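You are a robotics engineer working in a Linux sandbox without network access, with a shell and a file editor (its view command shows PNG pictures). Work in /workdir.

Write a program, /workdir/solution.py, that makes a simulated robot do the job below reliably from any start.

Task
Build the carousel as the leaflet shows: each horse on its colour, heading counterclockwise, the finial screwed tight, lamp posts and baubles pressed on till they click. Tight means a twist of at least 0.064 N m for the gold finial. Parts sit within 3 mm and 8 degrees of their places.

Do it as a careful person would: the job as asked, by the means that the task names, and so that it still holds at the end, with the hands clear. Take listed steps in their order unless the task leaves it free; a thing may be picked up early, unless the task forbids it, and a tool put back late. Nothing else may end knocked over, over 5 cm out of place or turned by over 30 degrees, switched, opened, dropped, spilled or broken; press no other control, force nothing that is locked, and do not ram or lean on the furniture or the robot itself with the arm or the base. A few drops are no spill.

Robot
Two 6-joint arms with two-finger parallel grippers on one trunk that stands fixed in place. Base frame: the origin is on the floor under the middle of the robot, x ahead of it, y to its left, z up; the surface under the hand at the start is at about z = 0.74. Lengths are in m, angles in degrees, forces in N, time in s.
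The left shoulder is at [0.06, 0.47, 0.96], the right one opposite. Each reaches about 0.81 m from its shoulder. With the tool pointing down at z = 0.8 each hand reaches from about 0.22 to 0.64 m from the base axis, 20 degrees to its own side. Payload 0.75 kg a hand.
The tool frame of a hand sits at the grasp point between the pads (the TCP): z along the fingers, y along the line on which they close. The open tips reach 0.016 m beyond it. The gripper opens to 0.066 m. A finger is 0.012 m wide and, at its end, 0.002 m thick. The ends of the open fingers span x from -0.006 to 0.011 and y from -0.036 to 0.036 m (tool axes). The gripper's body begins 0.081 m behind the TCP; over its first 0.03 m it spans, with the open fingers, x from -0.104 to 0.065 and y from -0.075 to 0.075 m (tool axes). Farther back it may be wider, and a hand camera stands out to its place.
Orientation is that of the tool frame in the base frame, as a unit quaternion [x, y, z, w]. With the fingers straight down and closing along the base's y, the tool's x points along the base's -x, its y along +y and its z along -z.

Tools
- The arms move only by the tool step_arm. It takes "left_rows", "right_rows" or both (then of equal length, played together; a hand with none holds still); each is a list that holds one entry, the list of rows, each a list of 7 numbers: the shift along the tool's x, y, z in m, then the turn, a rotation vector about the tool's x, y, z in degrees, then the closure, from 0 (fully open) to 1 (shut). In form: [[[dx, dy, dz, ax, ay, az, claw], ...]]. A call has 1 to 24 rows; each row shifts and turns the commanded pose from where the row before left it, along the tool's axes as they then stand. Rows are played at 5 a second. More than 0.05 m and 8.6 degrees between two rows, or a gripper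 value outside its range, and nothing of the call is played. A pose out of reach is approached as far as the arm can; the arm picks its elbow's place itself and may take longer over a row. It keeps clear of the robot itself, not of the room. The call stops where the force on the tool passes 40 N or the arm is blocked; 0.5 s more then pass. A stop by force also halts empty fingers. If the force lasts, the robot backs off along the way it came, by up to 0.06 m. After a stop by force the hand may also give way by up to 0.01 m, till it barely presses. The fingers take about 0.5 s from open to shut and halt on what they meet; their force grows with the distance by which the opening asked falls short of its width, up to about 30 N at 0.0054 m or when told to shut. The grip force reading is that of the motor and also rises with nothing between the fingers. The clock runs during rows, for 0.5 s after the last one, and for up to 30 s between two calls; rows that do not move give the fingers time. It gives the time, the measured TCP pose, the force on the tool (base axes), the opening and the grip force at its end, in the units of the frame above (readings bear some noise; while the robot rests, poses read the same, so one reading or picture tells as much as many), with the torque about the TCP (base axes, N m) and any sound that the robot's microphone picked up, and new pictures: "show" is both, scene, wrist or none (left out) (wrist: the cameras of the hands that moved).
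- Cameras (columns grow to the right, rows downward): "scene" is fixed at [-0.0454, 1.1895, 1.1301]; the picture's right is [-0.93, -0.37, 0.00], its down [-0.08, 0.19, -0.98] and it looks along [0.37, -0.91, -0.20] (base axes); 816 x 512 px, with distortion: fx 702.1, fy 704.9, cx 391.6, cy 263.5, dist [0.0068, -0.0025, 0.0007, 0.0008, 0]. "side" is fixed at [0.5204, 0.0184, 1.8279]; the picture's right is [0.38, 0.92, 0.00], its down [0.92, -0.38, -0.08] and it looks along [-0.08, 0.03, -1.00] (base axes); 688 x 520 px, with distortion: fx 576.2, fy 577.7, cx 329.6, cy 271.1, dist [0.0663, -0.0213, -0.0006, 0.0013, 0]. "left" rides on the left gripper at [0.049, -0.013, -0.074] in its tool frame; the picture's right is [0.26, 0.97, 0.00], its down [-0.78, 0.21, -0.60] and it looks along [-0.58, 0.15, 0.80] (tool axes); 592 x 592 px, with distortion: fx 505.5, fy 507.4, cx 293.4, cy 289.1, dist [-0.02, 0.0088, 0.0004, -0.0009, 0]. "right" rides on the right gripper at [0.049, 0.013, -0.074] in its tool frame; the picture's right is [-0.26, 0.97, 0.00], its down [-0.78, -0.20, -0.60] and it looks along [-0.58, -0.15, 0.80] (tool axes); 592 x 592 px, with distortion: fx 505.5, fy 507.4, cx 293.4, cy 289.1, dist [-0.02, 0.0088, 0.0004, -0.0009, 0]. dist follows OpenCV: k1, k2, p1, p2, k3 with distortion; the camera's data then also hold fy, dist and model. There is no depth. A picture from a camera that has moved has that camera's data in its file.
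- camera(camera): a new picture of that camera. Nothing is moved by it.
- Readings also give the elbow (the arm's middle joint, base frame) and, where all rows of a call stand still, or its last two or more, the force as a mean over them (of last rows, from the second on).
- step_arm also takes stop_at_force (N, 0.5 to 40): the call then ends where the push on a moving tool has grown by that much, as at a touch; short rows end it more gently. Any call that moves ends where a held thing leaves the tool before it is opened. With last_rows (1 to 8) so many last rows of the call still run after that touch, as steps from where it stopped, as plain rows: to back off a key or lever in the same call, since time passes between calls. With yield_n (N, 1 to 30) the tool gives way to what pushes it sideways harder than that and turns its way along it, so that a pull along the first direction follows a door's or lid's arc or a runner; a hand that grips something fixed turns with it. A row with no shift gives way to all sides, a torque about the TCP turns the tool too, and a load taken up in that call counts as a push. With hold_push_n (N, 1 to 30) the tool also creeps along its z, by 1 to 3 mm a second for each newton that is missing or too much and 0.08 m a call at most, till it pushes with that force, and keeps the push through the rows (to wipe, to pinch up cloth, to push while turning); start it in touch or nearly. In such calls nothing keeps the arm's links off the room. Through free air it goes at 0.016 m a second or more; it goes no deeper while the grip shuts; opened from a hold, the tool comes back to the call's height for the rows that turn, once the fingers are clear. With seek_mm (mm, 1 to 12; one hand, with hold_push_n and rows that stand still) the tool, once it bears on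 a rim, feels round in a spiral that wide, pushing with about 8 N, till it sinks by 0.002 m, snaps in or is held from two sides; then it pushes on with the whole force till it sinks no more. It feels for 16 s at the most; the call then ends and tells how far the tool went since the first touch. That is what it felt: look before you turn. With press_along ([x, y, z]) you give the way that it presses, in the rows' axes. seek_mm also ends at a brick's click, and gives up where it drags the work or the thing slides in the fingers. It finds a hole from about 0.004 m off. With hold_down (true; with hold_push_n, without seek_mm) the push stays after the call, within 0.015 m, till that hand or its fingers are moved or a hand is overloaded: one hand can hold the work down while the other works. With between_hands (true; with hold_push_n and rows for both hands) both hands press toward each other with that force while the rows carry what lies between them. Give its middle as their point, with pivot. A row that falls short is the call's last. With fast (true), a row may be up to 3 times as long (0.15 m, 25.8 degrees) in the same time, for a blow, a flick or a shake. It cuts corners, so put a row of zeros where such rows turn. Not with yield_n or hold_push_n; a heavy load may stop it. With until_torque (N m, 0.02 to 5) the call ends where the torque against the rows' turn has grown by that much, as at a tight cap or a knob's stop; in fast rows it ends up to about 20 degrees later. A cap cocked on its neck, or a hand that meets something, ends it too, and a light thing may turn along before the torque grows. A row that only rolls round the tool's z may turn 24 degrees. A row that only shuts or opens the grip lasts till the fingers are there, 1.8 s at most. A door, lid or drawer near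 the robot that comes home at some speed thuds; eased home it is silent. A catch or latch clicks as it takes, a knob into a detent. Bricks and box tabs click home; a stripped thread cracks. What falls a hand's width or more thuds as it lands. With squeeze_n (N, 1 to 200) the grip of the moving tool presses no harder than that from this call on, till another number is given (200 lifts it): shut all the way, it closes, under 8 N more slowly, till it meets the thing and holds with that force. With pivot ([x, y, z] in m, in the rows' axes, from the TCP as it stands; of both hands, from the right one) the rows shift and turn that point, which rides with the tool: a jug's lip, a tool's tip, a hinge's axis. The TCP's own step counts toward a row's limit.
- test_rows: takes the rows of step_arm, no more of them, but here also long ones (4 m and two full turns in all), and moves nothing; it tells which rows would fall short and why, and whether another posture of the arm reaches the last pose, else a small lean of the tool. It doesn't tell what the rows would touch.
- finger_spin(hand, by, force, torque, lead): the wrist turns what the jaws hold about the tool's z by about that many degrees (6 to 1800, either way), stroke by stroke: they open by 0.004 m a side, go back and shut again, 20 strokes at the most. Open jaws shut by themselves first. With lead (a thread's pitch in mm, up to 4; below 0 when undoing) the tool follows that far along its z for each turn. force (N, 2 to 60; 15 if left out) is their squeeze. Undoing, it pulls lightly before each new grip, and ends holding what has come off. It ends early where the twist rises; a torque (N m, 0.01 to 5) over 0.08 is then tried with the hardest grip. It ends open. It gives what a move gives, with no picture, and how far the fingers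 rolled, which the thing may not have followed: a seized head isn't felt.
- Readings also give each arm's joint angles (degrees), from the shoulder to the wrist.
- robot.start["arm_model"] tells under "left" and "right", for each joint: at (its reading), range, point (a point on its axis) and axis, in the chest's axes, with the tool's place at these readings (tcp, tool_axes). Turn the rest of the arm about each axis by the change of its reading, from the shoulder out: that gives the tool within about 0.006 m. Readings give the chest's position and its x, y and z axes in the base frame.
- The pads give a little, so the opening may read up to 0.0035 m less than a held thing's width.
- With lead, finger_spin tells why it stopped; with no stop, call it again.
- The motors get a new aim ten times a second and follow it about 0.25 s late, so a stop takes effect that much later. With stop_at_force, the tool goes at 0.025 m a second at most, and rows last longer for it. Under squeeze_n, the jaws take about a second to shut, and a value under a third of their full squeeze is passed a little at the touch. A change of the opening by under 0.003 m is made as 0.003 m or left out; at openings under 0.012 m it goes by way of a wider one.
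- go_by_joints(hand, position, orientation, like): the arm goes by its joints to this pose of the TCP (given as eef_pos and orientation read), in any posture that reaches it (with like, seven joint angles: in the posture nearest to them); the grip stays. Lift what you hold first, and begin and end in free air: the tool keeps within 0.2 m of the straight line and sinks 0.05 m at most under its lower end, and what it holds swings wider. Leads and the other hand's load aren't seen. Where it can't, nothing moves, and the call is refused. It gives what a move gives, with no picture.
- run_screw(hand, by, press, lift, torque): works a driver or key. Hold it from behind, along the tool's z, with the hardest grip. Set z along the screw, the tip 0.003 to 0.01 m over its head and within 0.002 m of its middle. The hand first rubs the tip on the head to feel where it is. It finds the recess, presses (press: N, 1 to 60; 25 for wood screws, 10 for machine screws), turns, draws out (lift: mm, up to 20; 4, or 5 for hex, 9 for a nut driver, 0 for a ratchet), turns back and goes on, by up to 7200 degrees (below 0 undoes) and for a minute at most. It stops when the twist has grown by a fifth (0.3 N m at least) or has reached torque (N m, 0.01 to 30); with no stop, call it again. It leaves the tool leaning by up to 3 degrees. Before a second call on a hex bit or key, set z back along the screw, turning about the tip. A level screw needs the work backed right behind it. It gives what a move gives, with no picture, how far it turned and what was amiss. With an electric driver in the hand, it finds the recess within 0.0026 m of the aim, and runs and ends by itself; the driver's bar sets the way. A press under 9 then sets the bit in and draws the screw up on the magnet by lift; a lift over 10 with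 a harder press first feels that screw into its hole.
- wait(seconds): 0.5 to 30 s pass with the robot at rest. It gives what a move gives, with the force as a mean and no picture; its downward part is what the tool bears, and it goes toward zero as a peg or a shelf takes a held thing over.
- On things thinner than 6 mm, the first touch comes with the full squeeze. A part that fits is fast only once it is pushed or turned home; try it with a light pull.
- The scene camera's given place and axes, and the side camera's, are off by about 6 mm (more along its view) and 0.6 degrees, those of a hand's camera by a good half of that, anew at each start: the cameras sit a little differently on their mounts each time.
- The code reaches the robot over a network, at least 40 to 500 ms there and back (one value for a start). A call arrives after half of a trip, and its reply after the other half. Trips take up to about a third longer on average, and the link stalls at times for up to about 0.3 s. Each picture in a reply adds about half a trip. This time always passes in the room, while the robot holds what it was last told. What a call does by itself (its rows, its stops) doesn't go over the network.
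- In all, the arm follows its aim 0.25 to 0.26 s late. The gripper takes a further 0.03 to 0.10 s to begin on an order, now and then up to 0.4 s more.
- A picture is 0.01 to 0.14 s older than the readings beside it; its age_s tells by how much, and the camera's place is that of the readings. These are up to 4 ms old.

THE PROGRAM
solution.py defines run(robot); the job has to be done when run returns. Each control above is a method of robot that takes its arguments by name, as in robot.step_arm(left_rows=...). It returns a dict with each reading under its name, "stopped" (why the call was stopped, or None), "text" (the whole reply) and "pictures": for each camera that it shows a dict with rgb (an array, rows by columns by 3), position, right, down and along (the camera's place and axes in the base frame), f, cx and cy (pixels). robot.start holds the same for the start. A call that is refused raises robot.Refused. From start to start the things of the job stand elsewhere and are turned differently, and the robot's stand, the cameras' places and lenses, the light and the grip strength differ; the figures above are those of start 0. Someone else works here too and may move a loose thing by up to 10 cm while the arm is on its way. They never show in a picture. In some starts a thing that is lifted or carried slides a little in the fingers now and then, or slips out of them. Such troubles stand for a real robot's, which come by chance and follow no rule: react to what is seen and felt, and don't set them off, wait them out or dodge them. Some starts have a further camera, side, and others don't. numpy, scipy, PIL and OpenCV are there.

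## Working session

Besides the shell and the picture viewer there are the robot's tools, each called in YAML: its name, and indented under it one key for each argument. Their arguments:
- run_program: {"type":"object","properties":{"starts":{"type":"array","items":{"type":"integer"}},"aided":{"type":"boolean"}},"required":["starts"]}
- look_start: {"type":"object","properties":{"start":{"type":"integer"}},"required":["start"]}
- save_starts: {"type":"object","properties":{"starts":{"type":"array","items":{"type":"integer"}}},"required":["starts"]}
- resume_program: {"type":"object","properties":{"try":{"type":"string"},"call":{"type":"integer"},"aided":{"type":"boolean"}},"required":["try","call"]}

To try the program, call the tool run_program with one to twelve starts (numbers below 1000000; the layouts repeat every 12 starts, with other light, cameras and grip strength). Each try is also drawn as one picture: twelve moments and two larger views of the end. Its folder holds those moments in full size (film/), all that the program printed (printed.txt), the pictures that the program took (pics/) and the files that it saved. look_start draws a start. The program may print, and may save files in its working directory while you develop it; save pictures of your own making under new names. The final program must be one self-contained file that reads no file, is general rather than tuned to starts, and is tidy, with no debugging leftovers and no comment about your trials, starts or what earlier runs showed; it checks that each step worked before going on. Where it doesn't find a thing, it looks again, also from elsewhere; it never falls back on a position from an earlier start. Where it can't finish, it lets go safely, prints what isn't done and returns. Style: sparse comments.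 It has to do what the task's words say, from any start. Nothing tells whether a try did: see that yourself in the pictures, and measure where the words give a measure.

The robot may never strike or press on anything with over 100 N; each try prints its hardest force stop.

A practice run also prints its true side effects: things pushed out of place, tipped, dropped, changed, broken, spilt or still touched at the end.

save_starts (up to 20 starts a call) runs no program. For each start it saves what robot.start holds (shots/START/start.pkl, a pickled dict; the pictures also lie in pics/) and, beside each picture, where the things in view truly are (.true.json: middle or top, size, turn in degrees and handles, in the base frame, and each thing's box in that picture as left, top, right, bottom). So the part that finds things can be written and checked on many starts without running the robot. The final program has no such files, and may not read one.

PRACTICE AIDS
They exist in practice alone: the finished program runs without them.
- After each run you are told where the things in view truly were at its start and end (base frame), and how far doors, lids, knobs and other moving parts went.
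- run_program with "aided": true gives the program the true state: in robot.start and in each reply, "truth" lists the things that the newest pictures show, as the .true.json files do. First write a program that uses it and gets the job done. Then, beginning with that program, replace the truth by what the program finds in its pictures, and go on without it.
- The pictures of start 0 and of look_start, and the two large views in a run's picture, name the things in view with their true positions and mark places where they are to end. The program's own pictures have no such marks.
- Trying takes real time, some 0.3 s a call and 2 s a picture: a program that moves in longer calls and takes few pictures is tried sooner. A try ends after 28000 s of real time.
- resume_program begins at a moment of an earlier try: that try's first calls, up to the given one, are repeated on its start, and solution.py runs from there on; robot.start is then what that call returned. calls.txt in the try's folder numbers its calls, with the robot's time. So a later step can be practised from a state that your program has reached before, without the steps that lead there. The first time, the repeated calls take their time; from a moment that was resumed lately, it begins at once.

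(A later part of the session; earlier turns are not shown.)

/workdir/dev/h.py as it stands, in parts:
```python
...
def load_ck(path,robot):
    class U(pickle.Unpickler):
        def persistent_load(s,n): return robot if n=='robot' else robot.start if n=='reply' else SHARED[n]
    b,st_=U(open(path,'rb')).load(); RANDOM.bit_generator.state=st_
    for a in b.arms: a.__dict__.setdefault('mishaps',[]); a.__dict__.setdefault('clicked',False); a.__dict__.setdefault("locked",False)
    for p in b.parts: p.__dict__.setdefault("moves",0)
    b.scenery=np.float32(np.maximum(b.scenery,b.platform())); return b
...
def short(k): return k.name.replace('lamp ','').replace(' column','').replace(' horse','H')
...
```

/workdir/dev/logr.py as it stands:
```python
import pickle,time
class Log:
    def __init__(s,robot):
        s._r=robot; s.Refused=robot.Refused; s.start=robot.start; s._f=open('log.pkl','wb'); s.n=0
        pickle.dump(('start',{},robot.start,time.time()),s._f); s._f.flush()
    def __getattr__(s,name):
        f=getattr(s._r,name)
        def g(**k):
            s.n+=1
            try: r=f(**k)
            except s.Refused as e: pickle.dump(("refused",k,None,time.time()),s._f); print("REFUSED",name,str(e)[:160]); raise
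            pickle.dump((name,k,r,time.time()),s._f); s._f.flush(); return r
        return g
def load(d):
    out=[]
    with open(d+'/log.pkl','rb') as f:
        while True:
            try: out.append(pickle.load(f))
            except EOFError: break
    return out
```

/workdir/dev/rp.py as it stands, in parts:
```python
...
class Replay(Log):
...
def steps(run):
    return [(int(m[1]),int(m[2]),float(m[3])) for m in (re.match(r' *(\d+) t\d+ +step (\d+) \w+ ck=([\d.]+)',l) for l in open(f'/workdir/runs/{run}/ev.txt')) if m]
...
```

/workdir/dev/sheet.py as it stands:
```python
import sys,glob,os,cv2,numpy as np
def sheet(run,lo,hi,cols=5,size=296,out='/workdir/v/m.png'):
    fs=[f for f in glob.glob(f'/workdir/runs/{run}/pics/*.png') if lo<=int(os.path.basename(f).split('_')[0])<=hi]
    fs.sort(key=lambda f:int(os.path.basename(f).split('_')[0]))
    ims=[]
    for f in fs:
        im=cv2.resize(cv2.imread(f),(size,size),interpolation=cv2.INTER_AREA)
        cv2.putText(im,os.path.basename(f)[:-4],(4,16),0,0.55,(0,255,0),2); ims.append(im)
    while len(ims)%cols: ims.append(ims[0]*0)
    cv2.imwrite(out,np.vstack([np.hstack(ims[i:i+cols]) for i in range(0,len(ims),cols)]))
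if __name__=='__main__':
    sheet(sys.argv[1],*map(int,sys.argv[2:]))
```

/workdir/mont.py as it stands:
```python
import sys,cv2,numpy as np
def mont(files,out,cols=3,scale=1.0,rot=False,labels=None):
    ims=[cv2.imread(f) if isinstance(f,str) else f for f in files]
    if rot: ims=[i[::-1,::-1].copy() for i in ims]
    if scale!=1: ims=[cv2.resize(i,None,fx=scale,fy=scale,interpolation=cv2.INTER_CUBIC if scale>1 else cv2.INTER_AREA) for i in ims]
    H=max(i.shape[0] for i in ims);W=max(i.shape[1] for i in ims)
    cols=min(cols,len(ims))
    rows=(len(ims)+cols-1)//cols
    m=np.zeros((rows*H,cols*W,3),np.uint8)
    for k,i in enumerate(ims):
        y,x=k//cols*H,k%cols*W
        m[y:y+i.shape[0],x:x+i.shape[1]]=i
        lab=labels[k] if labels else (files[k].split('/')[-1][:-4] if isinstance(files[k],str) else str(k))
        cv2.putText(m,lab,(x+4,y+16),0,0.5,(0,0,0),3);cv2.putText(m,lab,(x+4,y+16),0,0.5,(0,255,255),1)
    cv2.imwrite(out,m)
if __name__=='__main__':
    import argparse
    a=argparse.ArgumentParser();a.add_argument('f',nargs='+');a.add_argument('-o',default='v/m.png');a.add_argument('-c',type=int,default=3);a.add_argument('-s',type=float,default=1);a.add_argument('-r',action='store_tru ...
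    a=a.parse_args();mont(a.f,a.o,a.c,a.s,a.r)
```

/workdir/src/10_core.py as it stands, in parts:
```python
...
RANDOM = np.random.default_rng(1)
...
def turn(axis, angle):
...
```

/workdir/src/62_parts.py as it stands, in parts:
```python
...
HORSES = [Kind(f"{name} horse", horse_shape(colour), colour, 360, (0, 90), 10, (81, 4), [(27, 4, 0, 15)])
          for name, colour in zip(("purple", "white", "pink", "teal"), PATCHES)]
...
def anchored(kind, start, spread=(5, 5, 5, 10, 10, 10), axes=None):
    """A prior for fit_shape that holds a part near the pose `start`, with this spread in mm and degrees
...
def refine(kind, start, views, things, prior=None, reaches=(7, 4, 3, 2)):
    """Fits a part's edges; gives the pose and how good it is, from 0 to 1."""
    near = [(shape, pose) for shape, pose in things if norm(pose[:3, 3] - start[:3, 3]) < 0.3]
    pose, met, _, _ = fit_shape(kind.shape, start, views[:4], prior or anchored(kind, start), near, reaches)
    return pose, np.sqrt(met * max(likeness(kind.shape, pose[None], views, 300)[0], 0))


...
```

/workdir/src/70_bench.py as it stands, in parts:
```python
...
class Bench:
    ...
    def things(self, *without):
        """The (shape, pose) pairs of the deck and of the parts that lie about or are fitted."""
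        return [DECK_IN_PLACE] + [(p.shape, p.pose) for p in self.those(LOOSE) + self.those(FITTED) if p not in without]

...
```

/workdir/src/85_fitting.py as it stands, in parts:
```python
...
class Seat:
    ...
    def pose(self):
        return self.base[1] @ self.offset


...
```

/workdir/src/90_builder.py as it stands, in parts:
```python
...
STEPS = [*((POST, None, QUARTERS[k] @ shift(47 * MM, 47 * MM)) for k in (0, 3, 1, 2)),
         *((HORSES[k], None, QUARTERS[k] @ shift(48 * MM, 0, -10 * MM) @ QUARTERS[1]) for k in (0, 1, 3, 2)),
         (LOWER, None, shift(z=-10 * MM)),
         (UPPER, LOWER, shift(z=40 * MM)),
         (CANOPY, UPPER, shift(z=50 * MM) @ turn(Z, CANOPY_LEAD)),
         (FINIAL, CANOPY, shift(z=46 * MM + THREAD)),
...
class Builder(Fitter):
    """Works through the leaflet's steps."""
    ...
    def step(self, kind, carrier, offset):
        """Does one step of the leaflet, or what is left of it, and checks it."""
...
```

View /workdir/v/m.png

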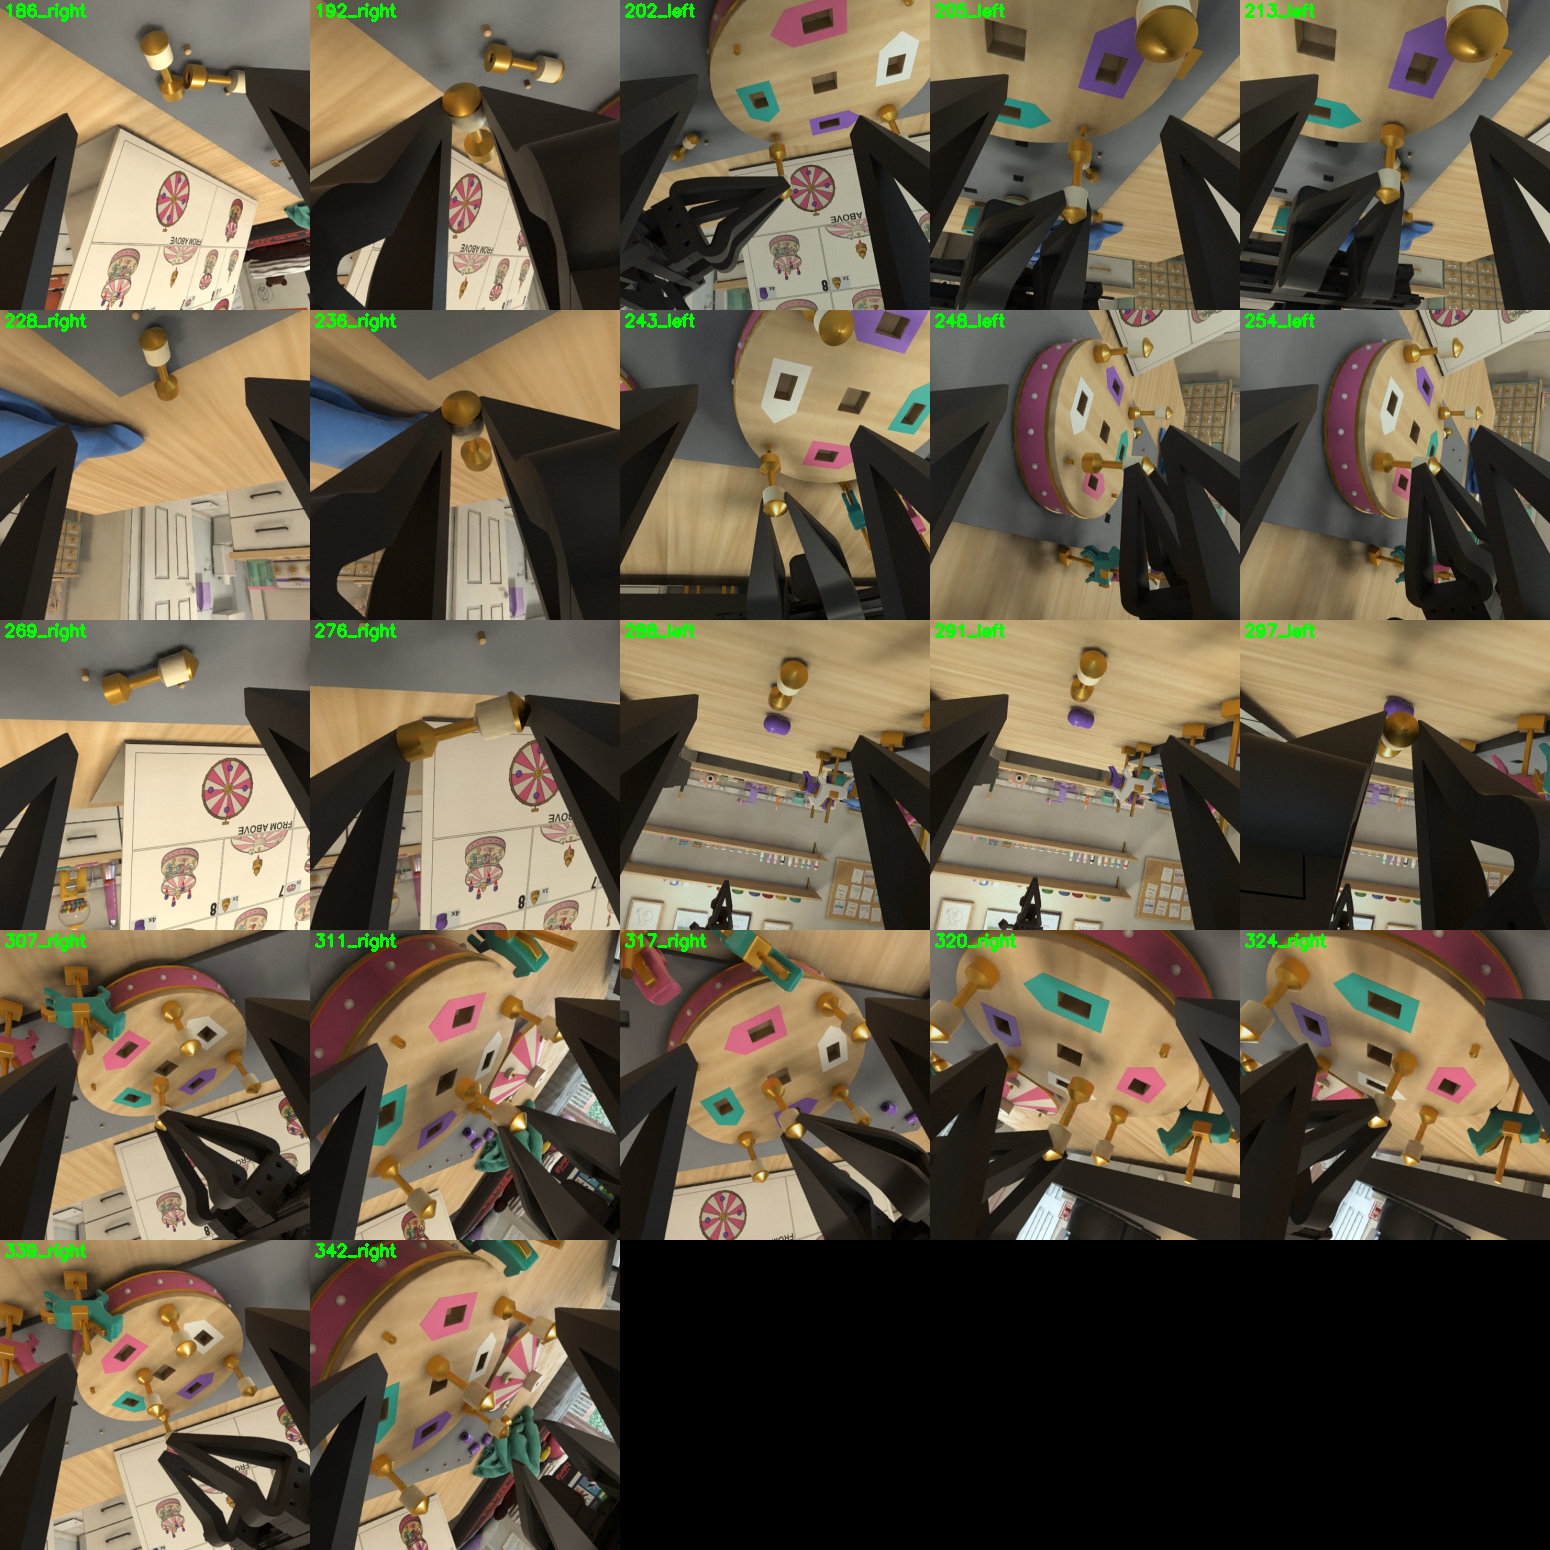

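```bash
cd /workdir && cat runs/046_start247/pics/254_left.json; echo; python3 - <<'E'
import json,glob,os
for f in sorted(glob.glob('/workdir/runs/046_start247/pics/*.json')):
    n=int(os.path.basename(f)[:3])
    if 130<=n<=312:
        j=json.load(open(f)); print(os.path.basename(f), {k:j[k] for k in j if k in('time_s','position','along')})
E
sed -n 120,150p runs/046_start247/calls.txt | tr '\n' ';'; echo; cat runs/032_start122/ev.txt | sed -n '/step 2/,/step 4/p' | head -40 | cut -c1-160
```

```text
{"position": [0.4326, 0.2877, 0.8924], "right": [0.2054, -0.4948, 0.8444], "down": [-0.9472, -0.3176, 0.0443], "along": [0.2463, -0.809, -0.5338], "f": 505.5, "cx": 293.4, "cy": 289.1, "fy": 507.4, "dist": [-0.02, 0.0088, 0.0004, -0.0009, 0], "model": "radial", "age_s": 0.095}
130_right.json {'position': [0.4801, -0.1188, 0.8781], 'along': [0.7659, 0.186, -0.6154]}
137_right.json {'position': [0.4895, -0.1096, 0.8793], 'along': [0.754, 0.188, -0.6294]}
150_left.json {'position': [0.2419, 0.0134, 0.8166], 'along': [0.7724, 0.5685, -0.283]}
157_left.json {'position': [0.2544, 0.0182, 0.8182], 'along': [0.7627, 0.5741, -0.2976]}
163_right.json {'position': [0.402, 0.1129, 0.9547], 'along': [0.7523, 0.17, -0.6365]}
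166_right.json {'position': [0.607, -0.0616, 0.8978], 'along': [-0.1189, 0.9251, -0.3604]}
172_right.json {'position': [0.6071, -0.0617, 0.8978], 'along': [-0.1187, 0.9251, -0.3605]}
186_right.json {'position': [0.5633, -0.1822, 0.8607], 'along': [0.55, 0.734, -0.3983]}
192_right.json {'position': [0.5747, -0.1677, 0.8604], 'along': [0.4825, 0.771, -0.4156]}
202_left.json {'position': [0.3917, 0.088, 0.9179], 'along': [0.8301, -0.1848, -0.5261]}
205_left.json {'position': [0.555, 0.1769, 0.8819], 'along': [0.1117, -0.8296, -0.547]}
213_left.json {'position': [0.555, 0.1768, 0.8819], 'along': [0.1117, -0.8298, -0.5467]}
228_right.json {'position': [0.5397, -0.1248, 0.866], 'along': [0.738, -0.5124, -0.439]}
236_right.json {'position': [0.5556, -0.1336, 0.8692], 'along': [0.7279, -0.5165, -0.451]}
243_left.json {'position': [0.5919, 0.1839, 0.9343], 'along': [-0.6371, -0.1894, -0.7471]}
248_left.json {'position': [0.4325, 0.2877, 0.8924], 'along': [0.2461, -0.809, -0.5339]}
254_left.json {'position': [0.4326, 0.2877, 0.8924], 'along': [0.2463, -0.809, -0.5338]}
269_right.json {'position': [0.4993, -0.0948, 0.8446], 'along': [0.8878, 0.3244, -0.3264]}
276_right.json {'position': [0.5196, -0.0818, 0.848], 'along': [0.8965, 0.3234, -0.3027]}
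288_left.json {'position': [0.2938, 0.1574, 0.8006], 'along': [0.0973, -0.9914, -0.088]}
291_left.json {'position': [0.2994, 0.1611, 0.8063], 'along': [0.0991, -0.991, -0.0898]}
297_left.json {'position': [0.3004, 0.1306, 0.8062], 'along': [0.0888, -0.9917, -0.0933]}
307_right.json {'position': [0.2927, 0.0592, 0.9392], 'along': [0.7977, 0.0041, -0.603]}
311_right.json {'position': [0.4565, -0.0867, 0.8715], 'along': [0.1732, 0.9151, -0.364]}
120 222.7 s go_by_joints;121 224.3 s go_by_joints;122 226.6 s go_by_joints;123 227.8 s step_arm;124 228.6 s step_arm;125 229.7 s step_arm;126 231.8 s step_arm;127 234.0 s step_arm;128 235.8 s step_arm;129 236.8 s step_arm;130 237.5 s step_arm;131 239.5 s go_by_joints;132 241.4 s go_by_joints;133 242.4 s step_arm;134 243.6 s step_arm;135 246.0 s go_by_joints;136 246.7 s step_arm;137 250.3 s go_by_joints;138 251.1 s step_arm;139 253.4 s step_arm;140 255.6 s step_arm;141 257.8 s step_arm;142 259.9 s step_arm;143 260.7 s step_arm;144 261.6 s step_arm;145 262.6 s step_arm;146 265.1 s go_by_joints;147 266.1 s step_arm;148 267.1 s step_arm;149 268.0 s step_arm;150 269.4 s step_arm;
 269 t509 step 2 post ck=508.8 cpu62 wall743 mem296
 269 t509  grasp post (118.9,105.0,-31.2) l az -80 lean 36 roll 7 camunder op24
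 273 t517   TROUBLE the lamp post is not where it was @ persist step set_in fetch grasp sight
 273 t517 recover 
 274 t518 find post
 280 t527  TROUBLE the lamp post is not where it was @ build persist find sight
 280 t527  seek -> missing 
 280 t527 step 2 post ck=527.0 cpu65 wall762 mem296
 280 t527  grasp post (68.3,106.6,-30.8) l az -97 lean 35 roll 0 camunder op24
 282 t532   sight -> (68.3,108.3,-30.1) [true-(-0.3,-1.3,-0.9) tilt90 yaw171 vs tilt89 yaw173]
 288 t543   feel_hold -> op12.4 [true-(0.2,-1.6,-0.2) tilt90 yaw169 vs tilt89 yaw175]
 297 t558  line_up -> az 2 lean 53 roll -1 camover [true-(0.3,0.2,0.5) tilt1 yaw7 vs tilt1 yaw165]
 302 t568  peck -> True (-1.1,-0.2,1.3)
 305 t572  sink -> True (0.6,0.1,0.9)
 308 t576  HEARD snap
 308 t576  press -> clicks+1 z-floor 4.8 F[-2.  4. 14.]
 311 t580 step 3 post ck=580.2 cpu67 wall835 mem296
 311 t580  grasp post (129.5,-238.6,-37.2) r az 59 lean 40 roll 12 camunder op57
 315 t588   sight -> (130.0,-238.4,-36.9) [true-(-0.0,0.4,-0.1) tilt111 yaw-15 vs tilt110 yaw79]
 321 t598   feel_hold -> op45.2 [true-(1.0,0.8,-0.7) tilt110 yaw-13 vs tilt110 yaw80]
 321 t598  set_aside right
 321 t598   put_down (-256.7,-76.8,-38.2) tilt97 (2,)
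 328 t611   find post
 337 t626    sight -> (-244.0,-56.3,-43.8) [true-(-0.0,0.3,0.8) tilt90 yaw149 vs tilt91 yaw-40]
 337 t626    seek -> missing 
 337 t626  grasp post (-244.0,-56.3,-43.8) r az 88 lean 15 roll 7 camunder op24
 342 t634   sight -> (-244.2,-56.3,-42.1) [true-(0.2,0.3,-0.9) tilt90 yaw149 vs tilt90 yaw-33]
 348 t645   feel_hold -> op11.6 [true-(0.2,0.4,-0.2) tilt90 yaw149 vs tilt90 yaw-35]
 348 t645  put_down (-20.6,-414.0,-43.2) tilt90 ()
 356 t660  grasp post (-40.5,-402.5,-43.2) r az -29 lean 49 roll 0 camunder op24
 361 t669   sight -> (-42.2,-402.3,-41.9) [true-(2.2,-1.7,-1.1) tilt90 yaw-120 vs tilt89 yaw65]
 368 t682   feel_hold -> op12.6 [true-(2.0,-0.7,-0.7) tilt90 yaw-121 vs tilt88 yaw64]
 376 t696  line_up -> az 15 lean 39 roll 1 camover [true-(-1.6,-1.0,0.4) tilt1 yaw145 vs tilt1 yaw7]
 381 t708  peck -> True (0.4,0.1,2.6)
 384 t711  sink -> True (1.6,1.9,1.3)
 393 t723  HEARD snap
 393 t723  STOPPED press/n3 stopped in row 2 (right hand): the force on the tool passed its limit at 40 N (the readings are from after the stop); the commanded 
 393 t723  TROUBLE the right arm was stopped @ persist step set_in press play take_stock
 393 t723 recover 
 394 t724  set_aside right
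```

View /workdir/runs/046_start247/film/07_422s.png

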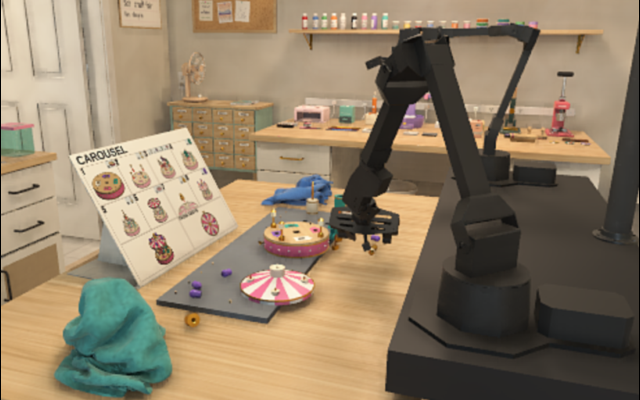

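```bash
cd /workdir && ls runs/046_start246/pics/*.png | xargs -n1 basename | sort -n | tr '\n' ' '; cat dev/rp.py; cat dev/t159.py | head -60
```

```text
000_left.png 000_right.png 000_scene.png 000_side.png 003_left.png 006_left.png 008_left.png 011_left.png 013_left.png 017_left.png 021_left.png 023_left.png 026_left.png 028_left.png 031_left.png 033_left.png 035_left.png 038_left.png 040_left.png 042_left.png 045_left.png 047_left.png 051_right.png 054_right.png 056_right.png 059_right.png 061_right.png 065_right.png 067_right.png 070_right.png 073_right.png 075_right.png 078_right.png 080_right.png 082_right.png 085_right.png 087_right.png 089_right.png 092_right.png 094_right.png 097_right.png 104_right.png 119_left.png 126_left.png 139_left.png 141_left.png 150_left.png 160_left.png 162_left.png 166_left.png 169_left.png 180_left.png 187_left.png 199_left.png 206_left.png 214_right.png 217_right.png 222_right.png 238_right.png 245_right.png 257_left.png 262_left.png 268_left.png 285_right.png 291_right.png 306_left.png 309_left.png 315_left.png 332_right.png 339_right.png 344_left.png 347_left.png 350_left.png 363_right.png 378_left.png 381_left.png 386_left.png 394_left.png 399_left.png 402_left.png 415_right.png 419_right.png 425_right.png 434_right.png 437_right.png 441_left.png 445_left.png 447_left.png 449_left.png 452_left.png 455_left.png 457_left.png 459_left.png 461_left.png 463_left.png 465_left.png 467_left.png 470_right.png 472_right.png 474_right.png 476_right.png 478_right.png 480_right.png 482_right.png 484_right.png 488_left.png 498_left.png 507_right.png 518_left.png 521_left.png 526_left.png 529_left.png 533_left.png 536_left.png 543_left.png 545_left.png 549_right.png 562_left.png 566_left.png 571_left.png 578_left.png 582_left.png 589_right.png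 592_right.png 596_right.png 603_right.png 609_left.png 612_left.png 616_left.png 624_left.png 627_left.png 635_right.png 641_right.png 646_left.png 650_left.png 655_left.png 663_left.png 666_left.png 669_left.png 672_left.png 675_left.png 677_left.png 679_left.png 683_left.png 686_left.png 689_left.png 693_left.png 699_left.png 705_right.png 707_right.png 712_right.png 724_right.png 727_right.png 729_right.png 732_right.png 737_left.png 743_left.png 748_right.png 751_right.png 757_right.png 765_right.png 768_right.png 777_left.png 783_left.png 789_left.png 795_left.png 804_left.png 812_left.png 820_left.png 828_left.png 836_left.png 845_left.png 853_left.png 861_left.png 869_left.png 877_left.png 885_left.png 894_left.png 902_left.png 910_left.png 918_left.png 926_left.png 934_left.png 943_left.png 951_left.png 959_left.png 967_left.png 975_left.png 983_left.png 992_left.png 1000_left.png 1008_left.png 1015_left.png 1022_left.png 1029_left.png 1036_left.png 1043_left.png 1054_left.png 1060_left.png 1064_right.png 1066_right.png 1070_right.png 1081_left.png 1084_left.png 1090_left.png 1097_right.png 1100_right.png 1105_right.png 1117_left.png 1123_left.png 1130_right.png 1132_right.png 1138_right.png 1150_right.png 1156_right.png 1164_left.png 1168_left.png 1171_left.png 1180_left.png 1183_left.png """replays a run's logged replies through the code that made it (SRC=src_bakNN), from a step's checkpoint"""
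from an import *
class End(BaseException): pass
class Replay(Log):
    class Refused(Exception): pass
    def __init__(s,run,n):
        s.f=open(f'/workdir/runs/{run}/log.pkl','rb')
        for i in range(n+1):
            l=pickle.load(s.f)
            if l[2]: s.start=l[2]
        s.n=n
    def __getattr__(s,name):
        def g(**k):
            try: l=pickle.load(s.f)
            except EOFError: raise End('eof')
            s.n+=1
            if l[0]=='refused': raise s.Refused()
            if l[0]!=name or set(l[1])!=set(k): raise End('diverged at %d'%s.n)
            if l[2].get('truth') and l[2].get('pictures'): TRUE['last']=l[2]['truth']
            return l[2]
        return g
def steps(run):
    return [(int(m[1]),int(m[2]),float(m[3])) for m in (re.match(r' *(\d+) t\d+ +step (\d+) \w+ ck=([\d.]+)',l) for l in open(f'/workdir/runs/{run}/ev.txt')) if m]
def replay(run,which):
    for n,i,t in steps(run):
        if i in which:
            r=Replay(run,n); b=load_ck('/workdir/runs/%s/ck_%06.1f.pkl'%(run,t),r); b.run_=run
            try: b.step(*STEPS[i])
            except End as e: print(run,i,e)
            except Trouble as e: pass
import os; os.environ['SRC']='src_bak20'
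from rp import *
import lib
_m=Builder.measure
def m(s,part,pose,views,*a):
    r=_m(s,part,pose,views,*a)
    if sys._getframe(1).f_code.co_name in('inspect',) and part.kind in HORSES:
        F=[_m(s,part,pose@turn(Y,k*DEG),views,*a) for k in (0,-6,6)]; p,q=best_fit(F)
        print(s.run_[-3:],short(part.kind),np.round([f[1] for f in F],2),tru(s,part,p),flush=True)
    return r
Builder.measure=m
for run in sys.argv[1:]:
    seen=set()
    for n,i,t in steps(run):
        if i in(4,5,6,7) and i not in seen:
            seen.add(i); r=Replay(run,n); b=load_ck('/workdir/runs/%s/ck_%06.1f.pkl'%(run,t),r); b.run_=run
            try: b.step(*STEPS[i])
            except End as e: print(run,i,e)
            except Trouble as e: print(e)
```

```bash
cd /workdir && python3 dev/sheet.py 046_start246 533 655 6 300; cat > dev/t160.py <<'E'
import os; os.environ['SRC']='src_bak22'
from rp import *
import lib
_m=Builder.measure
def m(s,part,pose,views,*a):
    r=_m(s,part,pose,views,*a)
    if part.kind in HORSES:
        st=lib.RANDOM.bit_generator.state
        fl=pose@turn(Z,np.pi)
        f=_m(s,part,fl,views,*a)
        g=refine(part.kind,r[0]@turn(Z,np.pi),views,s.things(part),anchored(part.kind,r[0]@turn(Z,np.pi),(1.5,1.5,2,4,4,5)),(10,6,4,3,2,2))
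        lib.RANDOM.bit_generator.state=st
        print(s.run_[-3:],sys._getframe(1).f_code.co_name,short(part.kind),'%.2f flipped %.2f %.2f'%(r[1],f[1],g[1]),tru(s,part,r[0]),flush=True)
    return r
Builder.measure=m
for run in sys.argv[1:]:
    seen=set()
    for n,i,t in steps(run):
        if i in(4,5,6,7) and i not in seen:
            seen.add(i); r=Replay(run,n); b=load_ck('/workdir/runs/%s/ck_%06.1f.pkl'%(run,t),r); b.run_=run
            try: b.step(*STEPS[i])
            except End as e: print(run,i,e)
            except Trouble as e: print(e)
E
cd dev; (OMP_NUM_THREADS=1 timeout 500 python3 t160.py 045_start23{0,1,2,3,4,5} > /tmp/a.txt 2>&1 &) ; (OMP_NUM_THREADS=1 timeout 500 python3 t160.py 045_start23{6,7,8,9} 045_start24{0,1} > /tmp/b.txt 2>&1 &); sleep 20; cat /tmp/a.txt
```

```text
230 <lambda> purpleH 0.61 flipped 0.36 0.36  [true-(-0.2,-0.5,-0.7) tilt0 yaw89 vs tilt0 yaw89]
230 inspect purpleH 0.65 flipped 0.37 0.37  [true-(0.3,0.3,-0.1) tilt0 yaw90 vs tilt0 yaw89]
230 <lambda> whiteH 0.53 flipped 0.34 0.34  [true-(-0.1,0.6,-0.4) tilt0 yaw178 vs tilt0 yaw177]
230 <lambda> whiteH 0.53 flipped 0.34 0.34  [true-(-0.1,0.6,-0.4) tilt0 yaw178 vs tilt0 yaw177]
230 <lambda> whiteH 0.53 flipped 0.34 0.34  [true-(-0.1,0.6,-0.4) tilt0 yaw178 vs tilt0 yaw177]
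230 <lambda> whiteH 0.53 flipped 0.33 0.33  [true-(-0.1,0.6,-0.4) tilt0 yaw178 vs tilt0 yaw177]
230 inspect whiteH 0.65 flipped 0.36 0.36  [true-(-0.1,-0.0,-0.0) tilt0 yaw-180 vs tilt0 yaw-179]
230 <lambda> tealH 0.63 flipped 0.44 0.44  [true-(0.2,0.6,0.4) tilt0 yaw0 vs tilt0 yaw0]
230 inspect tealH 0.67 flipped 0.42 0.42  [true-(-0.7,0.1,-0.2) tilt0 yaw0 vs tilt0 yaw0]
230 <lambda> pinkH 0.63 flipped 0.38 0.38  [true-(-0.3,0.8,0.1) tilt0 yaw-88 vs tilt0 yaw-88]
```

View /workdir/v/m.png

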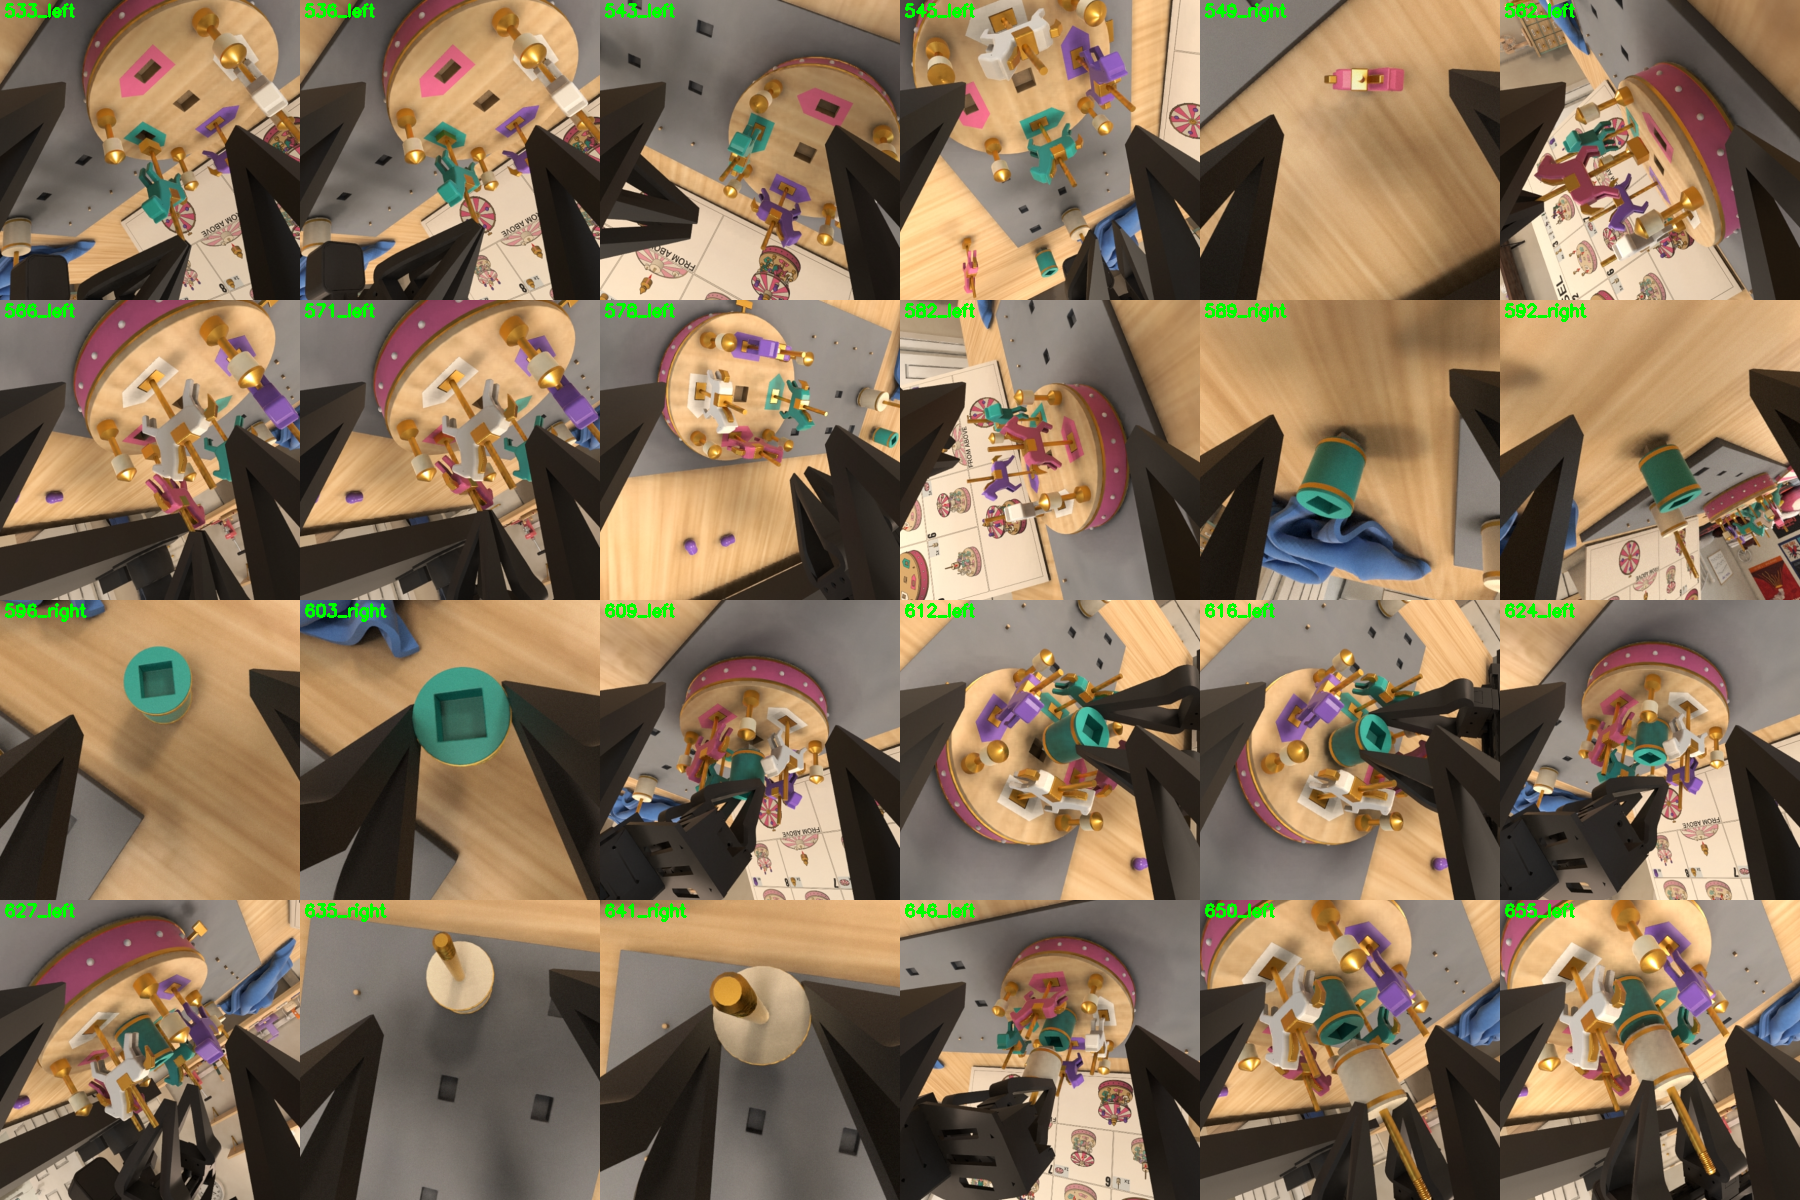

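```bash
cd /workdir && python3 - <<'E'
import sys; sys.path.insert(0,'dev')
import cv2,numpy as np,glob
ims=[]
for n in ('139_left','141_left','150_left','169_left','180_left','441_left','445_left','447_left','449_left','488_left','498_left','507_right','518_left','521_left','526_left'):
    im=cv2.resize(cv2.imread(f'runs/046_start246/pics/{n}.png'),(300,300),interpolation=cv2.INTER_AREA);cv2.putText(im,n,(4,16),0,0.55,(0,255,0),2);ims.append(im)
cv2.imwrite('v/m.png',np.vstack([np.hstack(ims[i:i+5]) for i in (0,5,10)]))
E
sleep 45; cat /tmp/a.txt /tmp/b.txt | awk '{print $1,$2,$3,$4,$6,$4-$6}' | sort -k6 -n | head -20; cat /tmp/a.txt /tmp/b.txt | wc -l
```

```text
231 inspect pinkH 0.53 0.36 0.17
236 <lambda> whiteH 0.57 0.40 0.17
236 <lambda> whiteH 0.57 0.39 0.18
236 <lambda> whiteH 0.57 0.39 0.18
236 <lambda> whiteH 0.57 0.39 0.18
230 <lambda> tealH 0.63 0.44 0.19
230 <lambda> whiteH 0.53 0.34 0.19
230 <lambda> whiteH 0.53 0.34 0.19
230 <lambda> whiteH 0.53 0.34 0.19
238 <lambda> pinkH 0.62 0.43 0.19
230 <lambda> whiteH 0.53 0.33 0.2
231 <lambda> pinkH 0.59 0.39 0.2
231 <lambda> whiteH 0.61 0.41 0.2
236 <lambda> pinkH 0.59 0.39 0.2
236 <lambda> pinkH 0.59 0.39 0.2
236 <lambda> pinkH 0.59 0.39 0.2
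231 <lambda> pinkH 0.60 0.39 0.21
231 <lambda> pinkH 0.60 0.39 0.21
232 <lambda> whiteH 0.60 0.39 0.21
232 <lambda> whiteH 0.60 0.39 0.21
63
```

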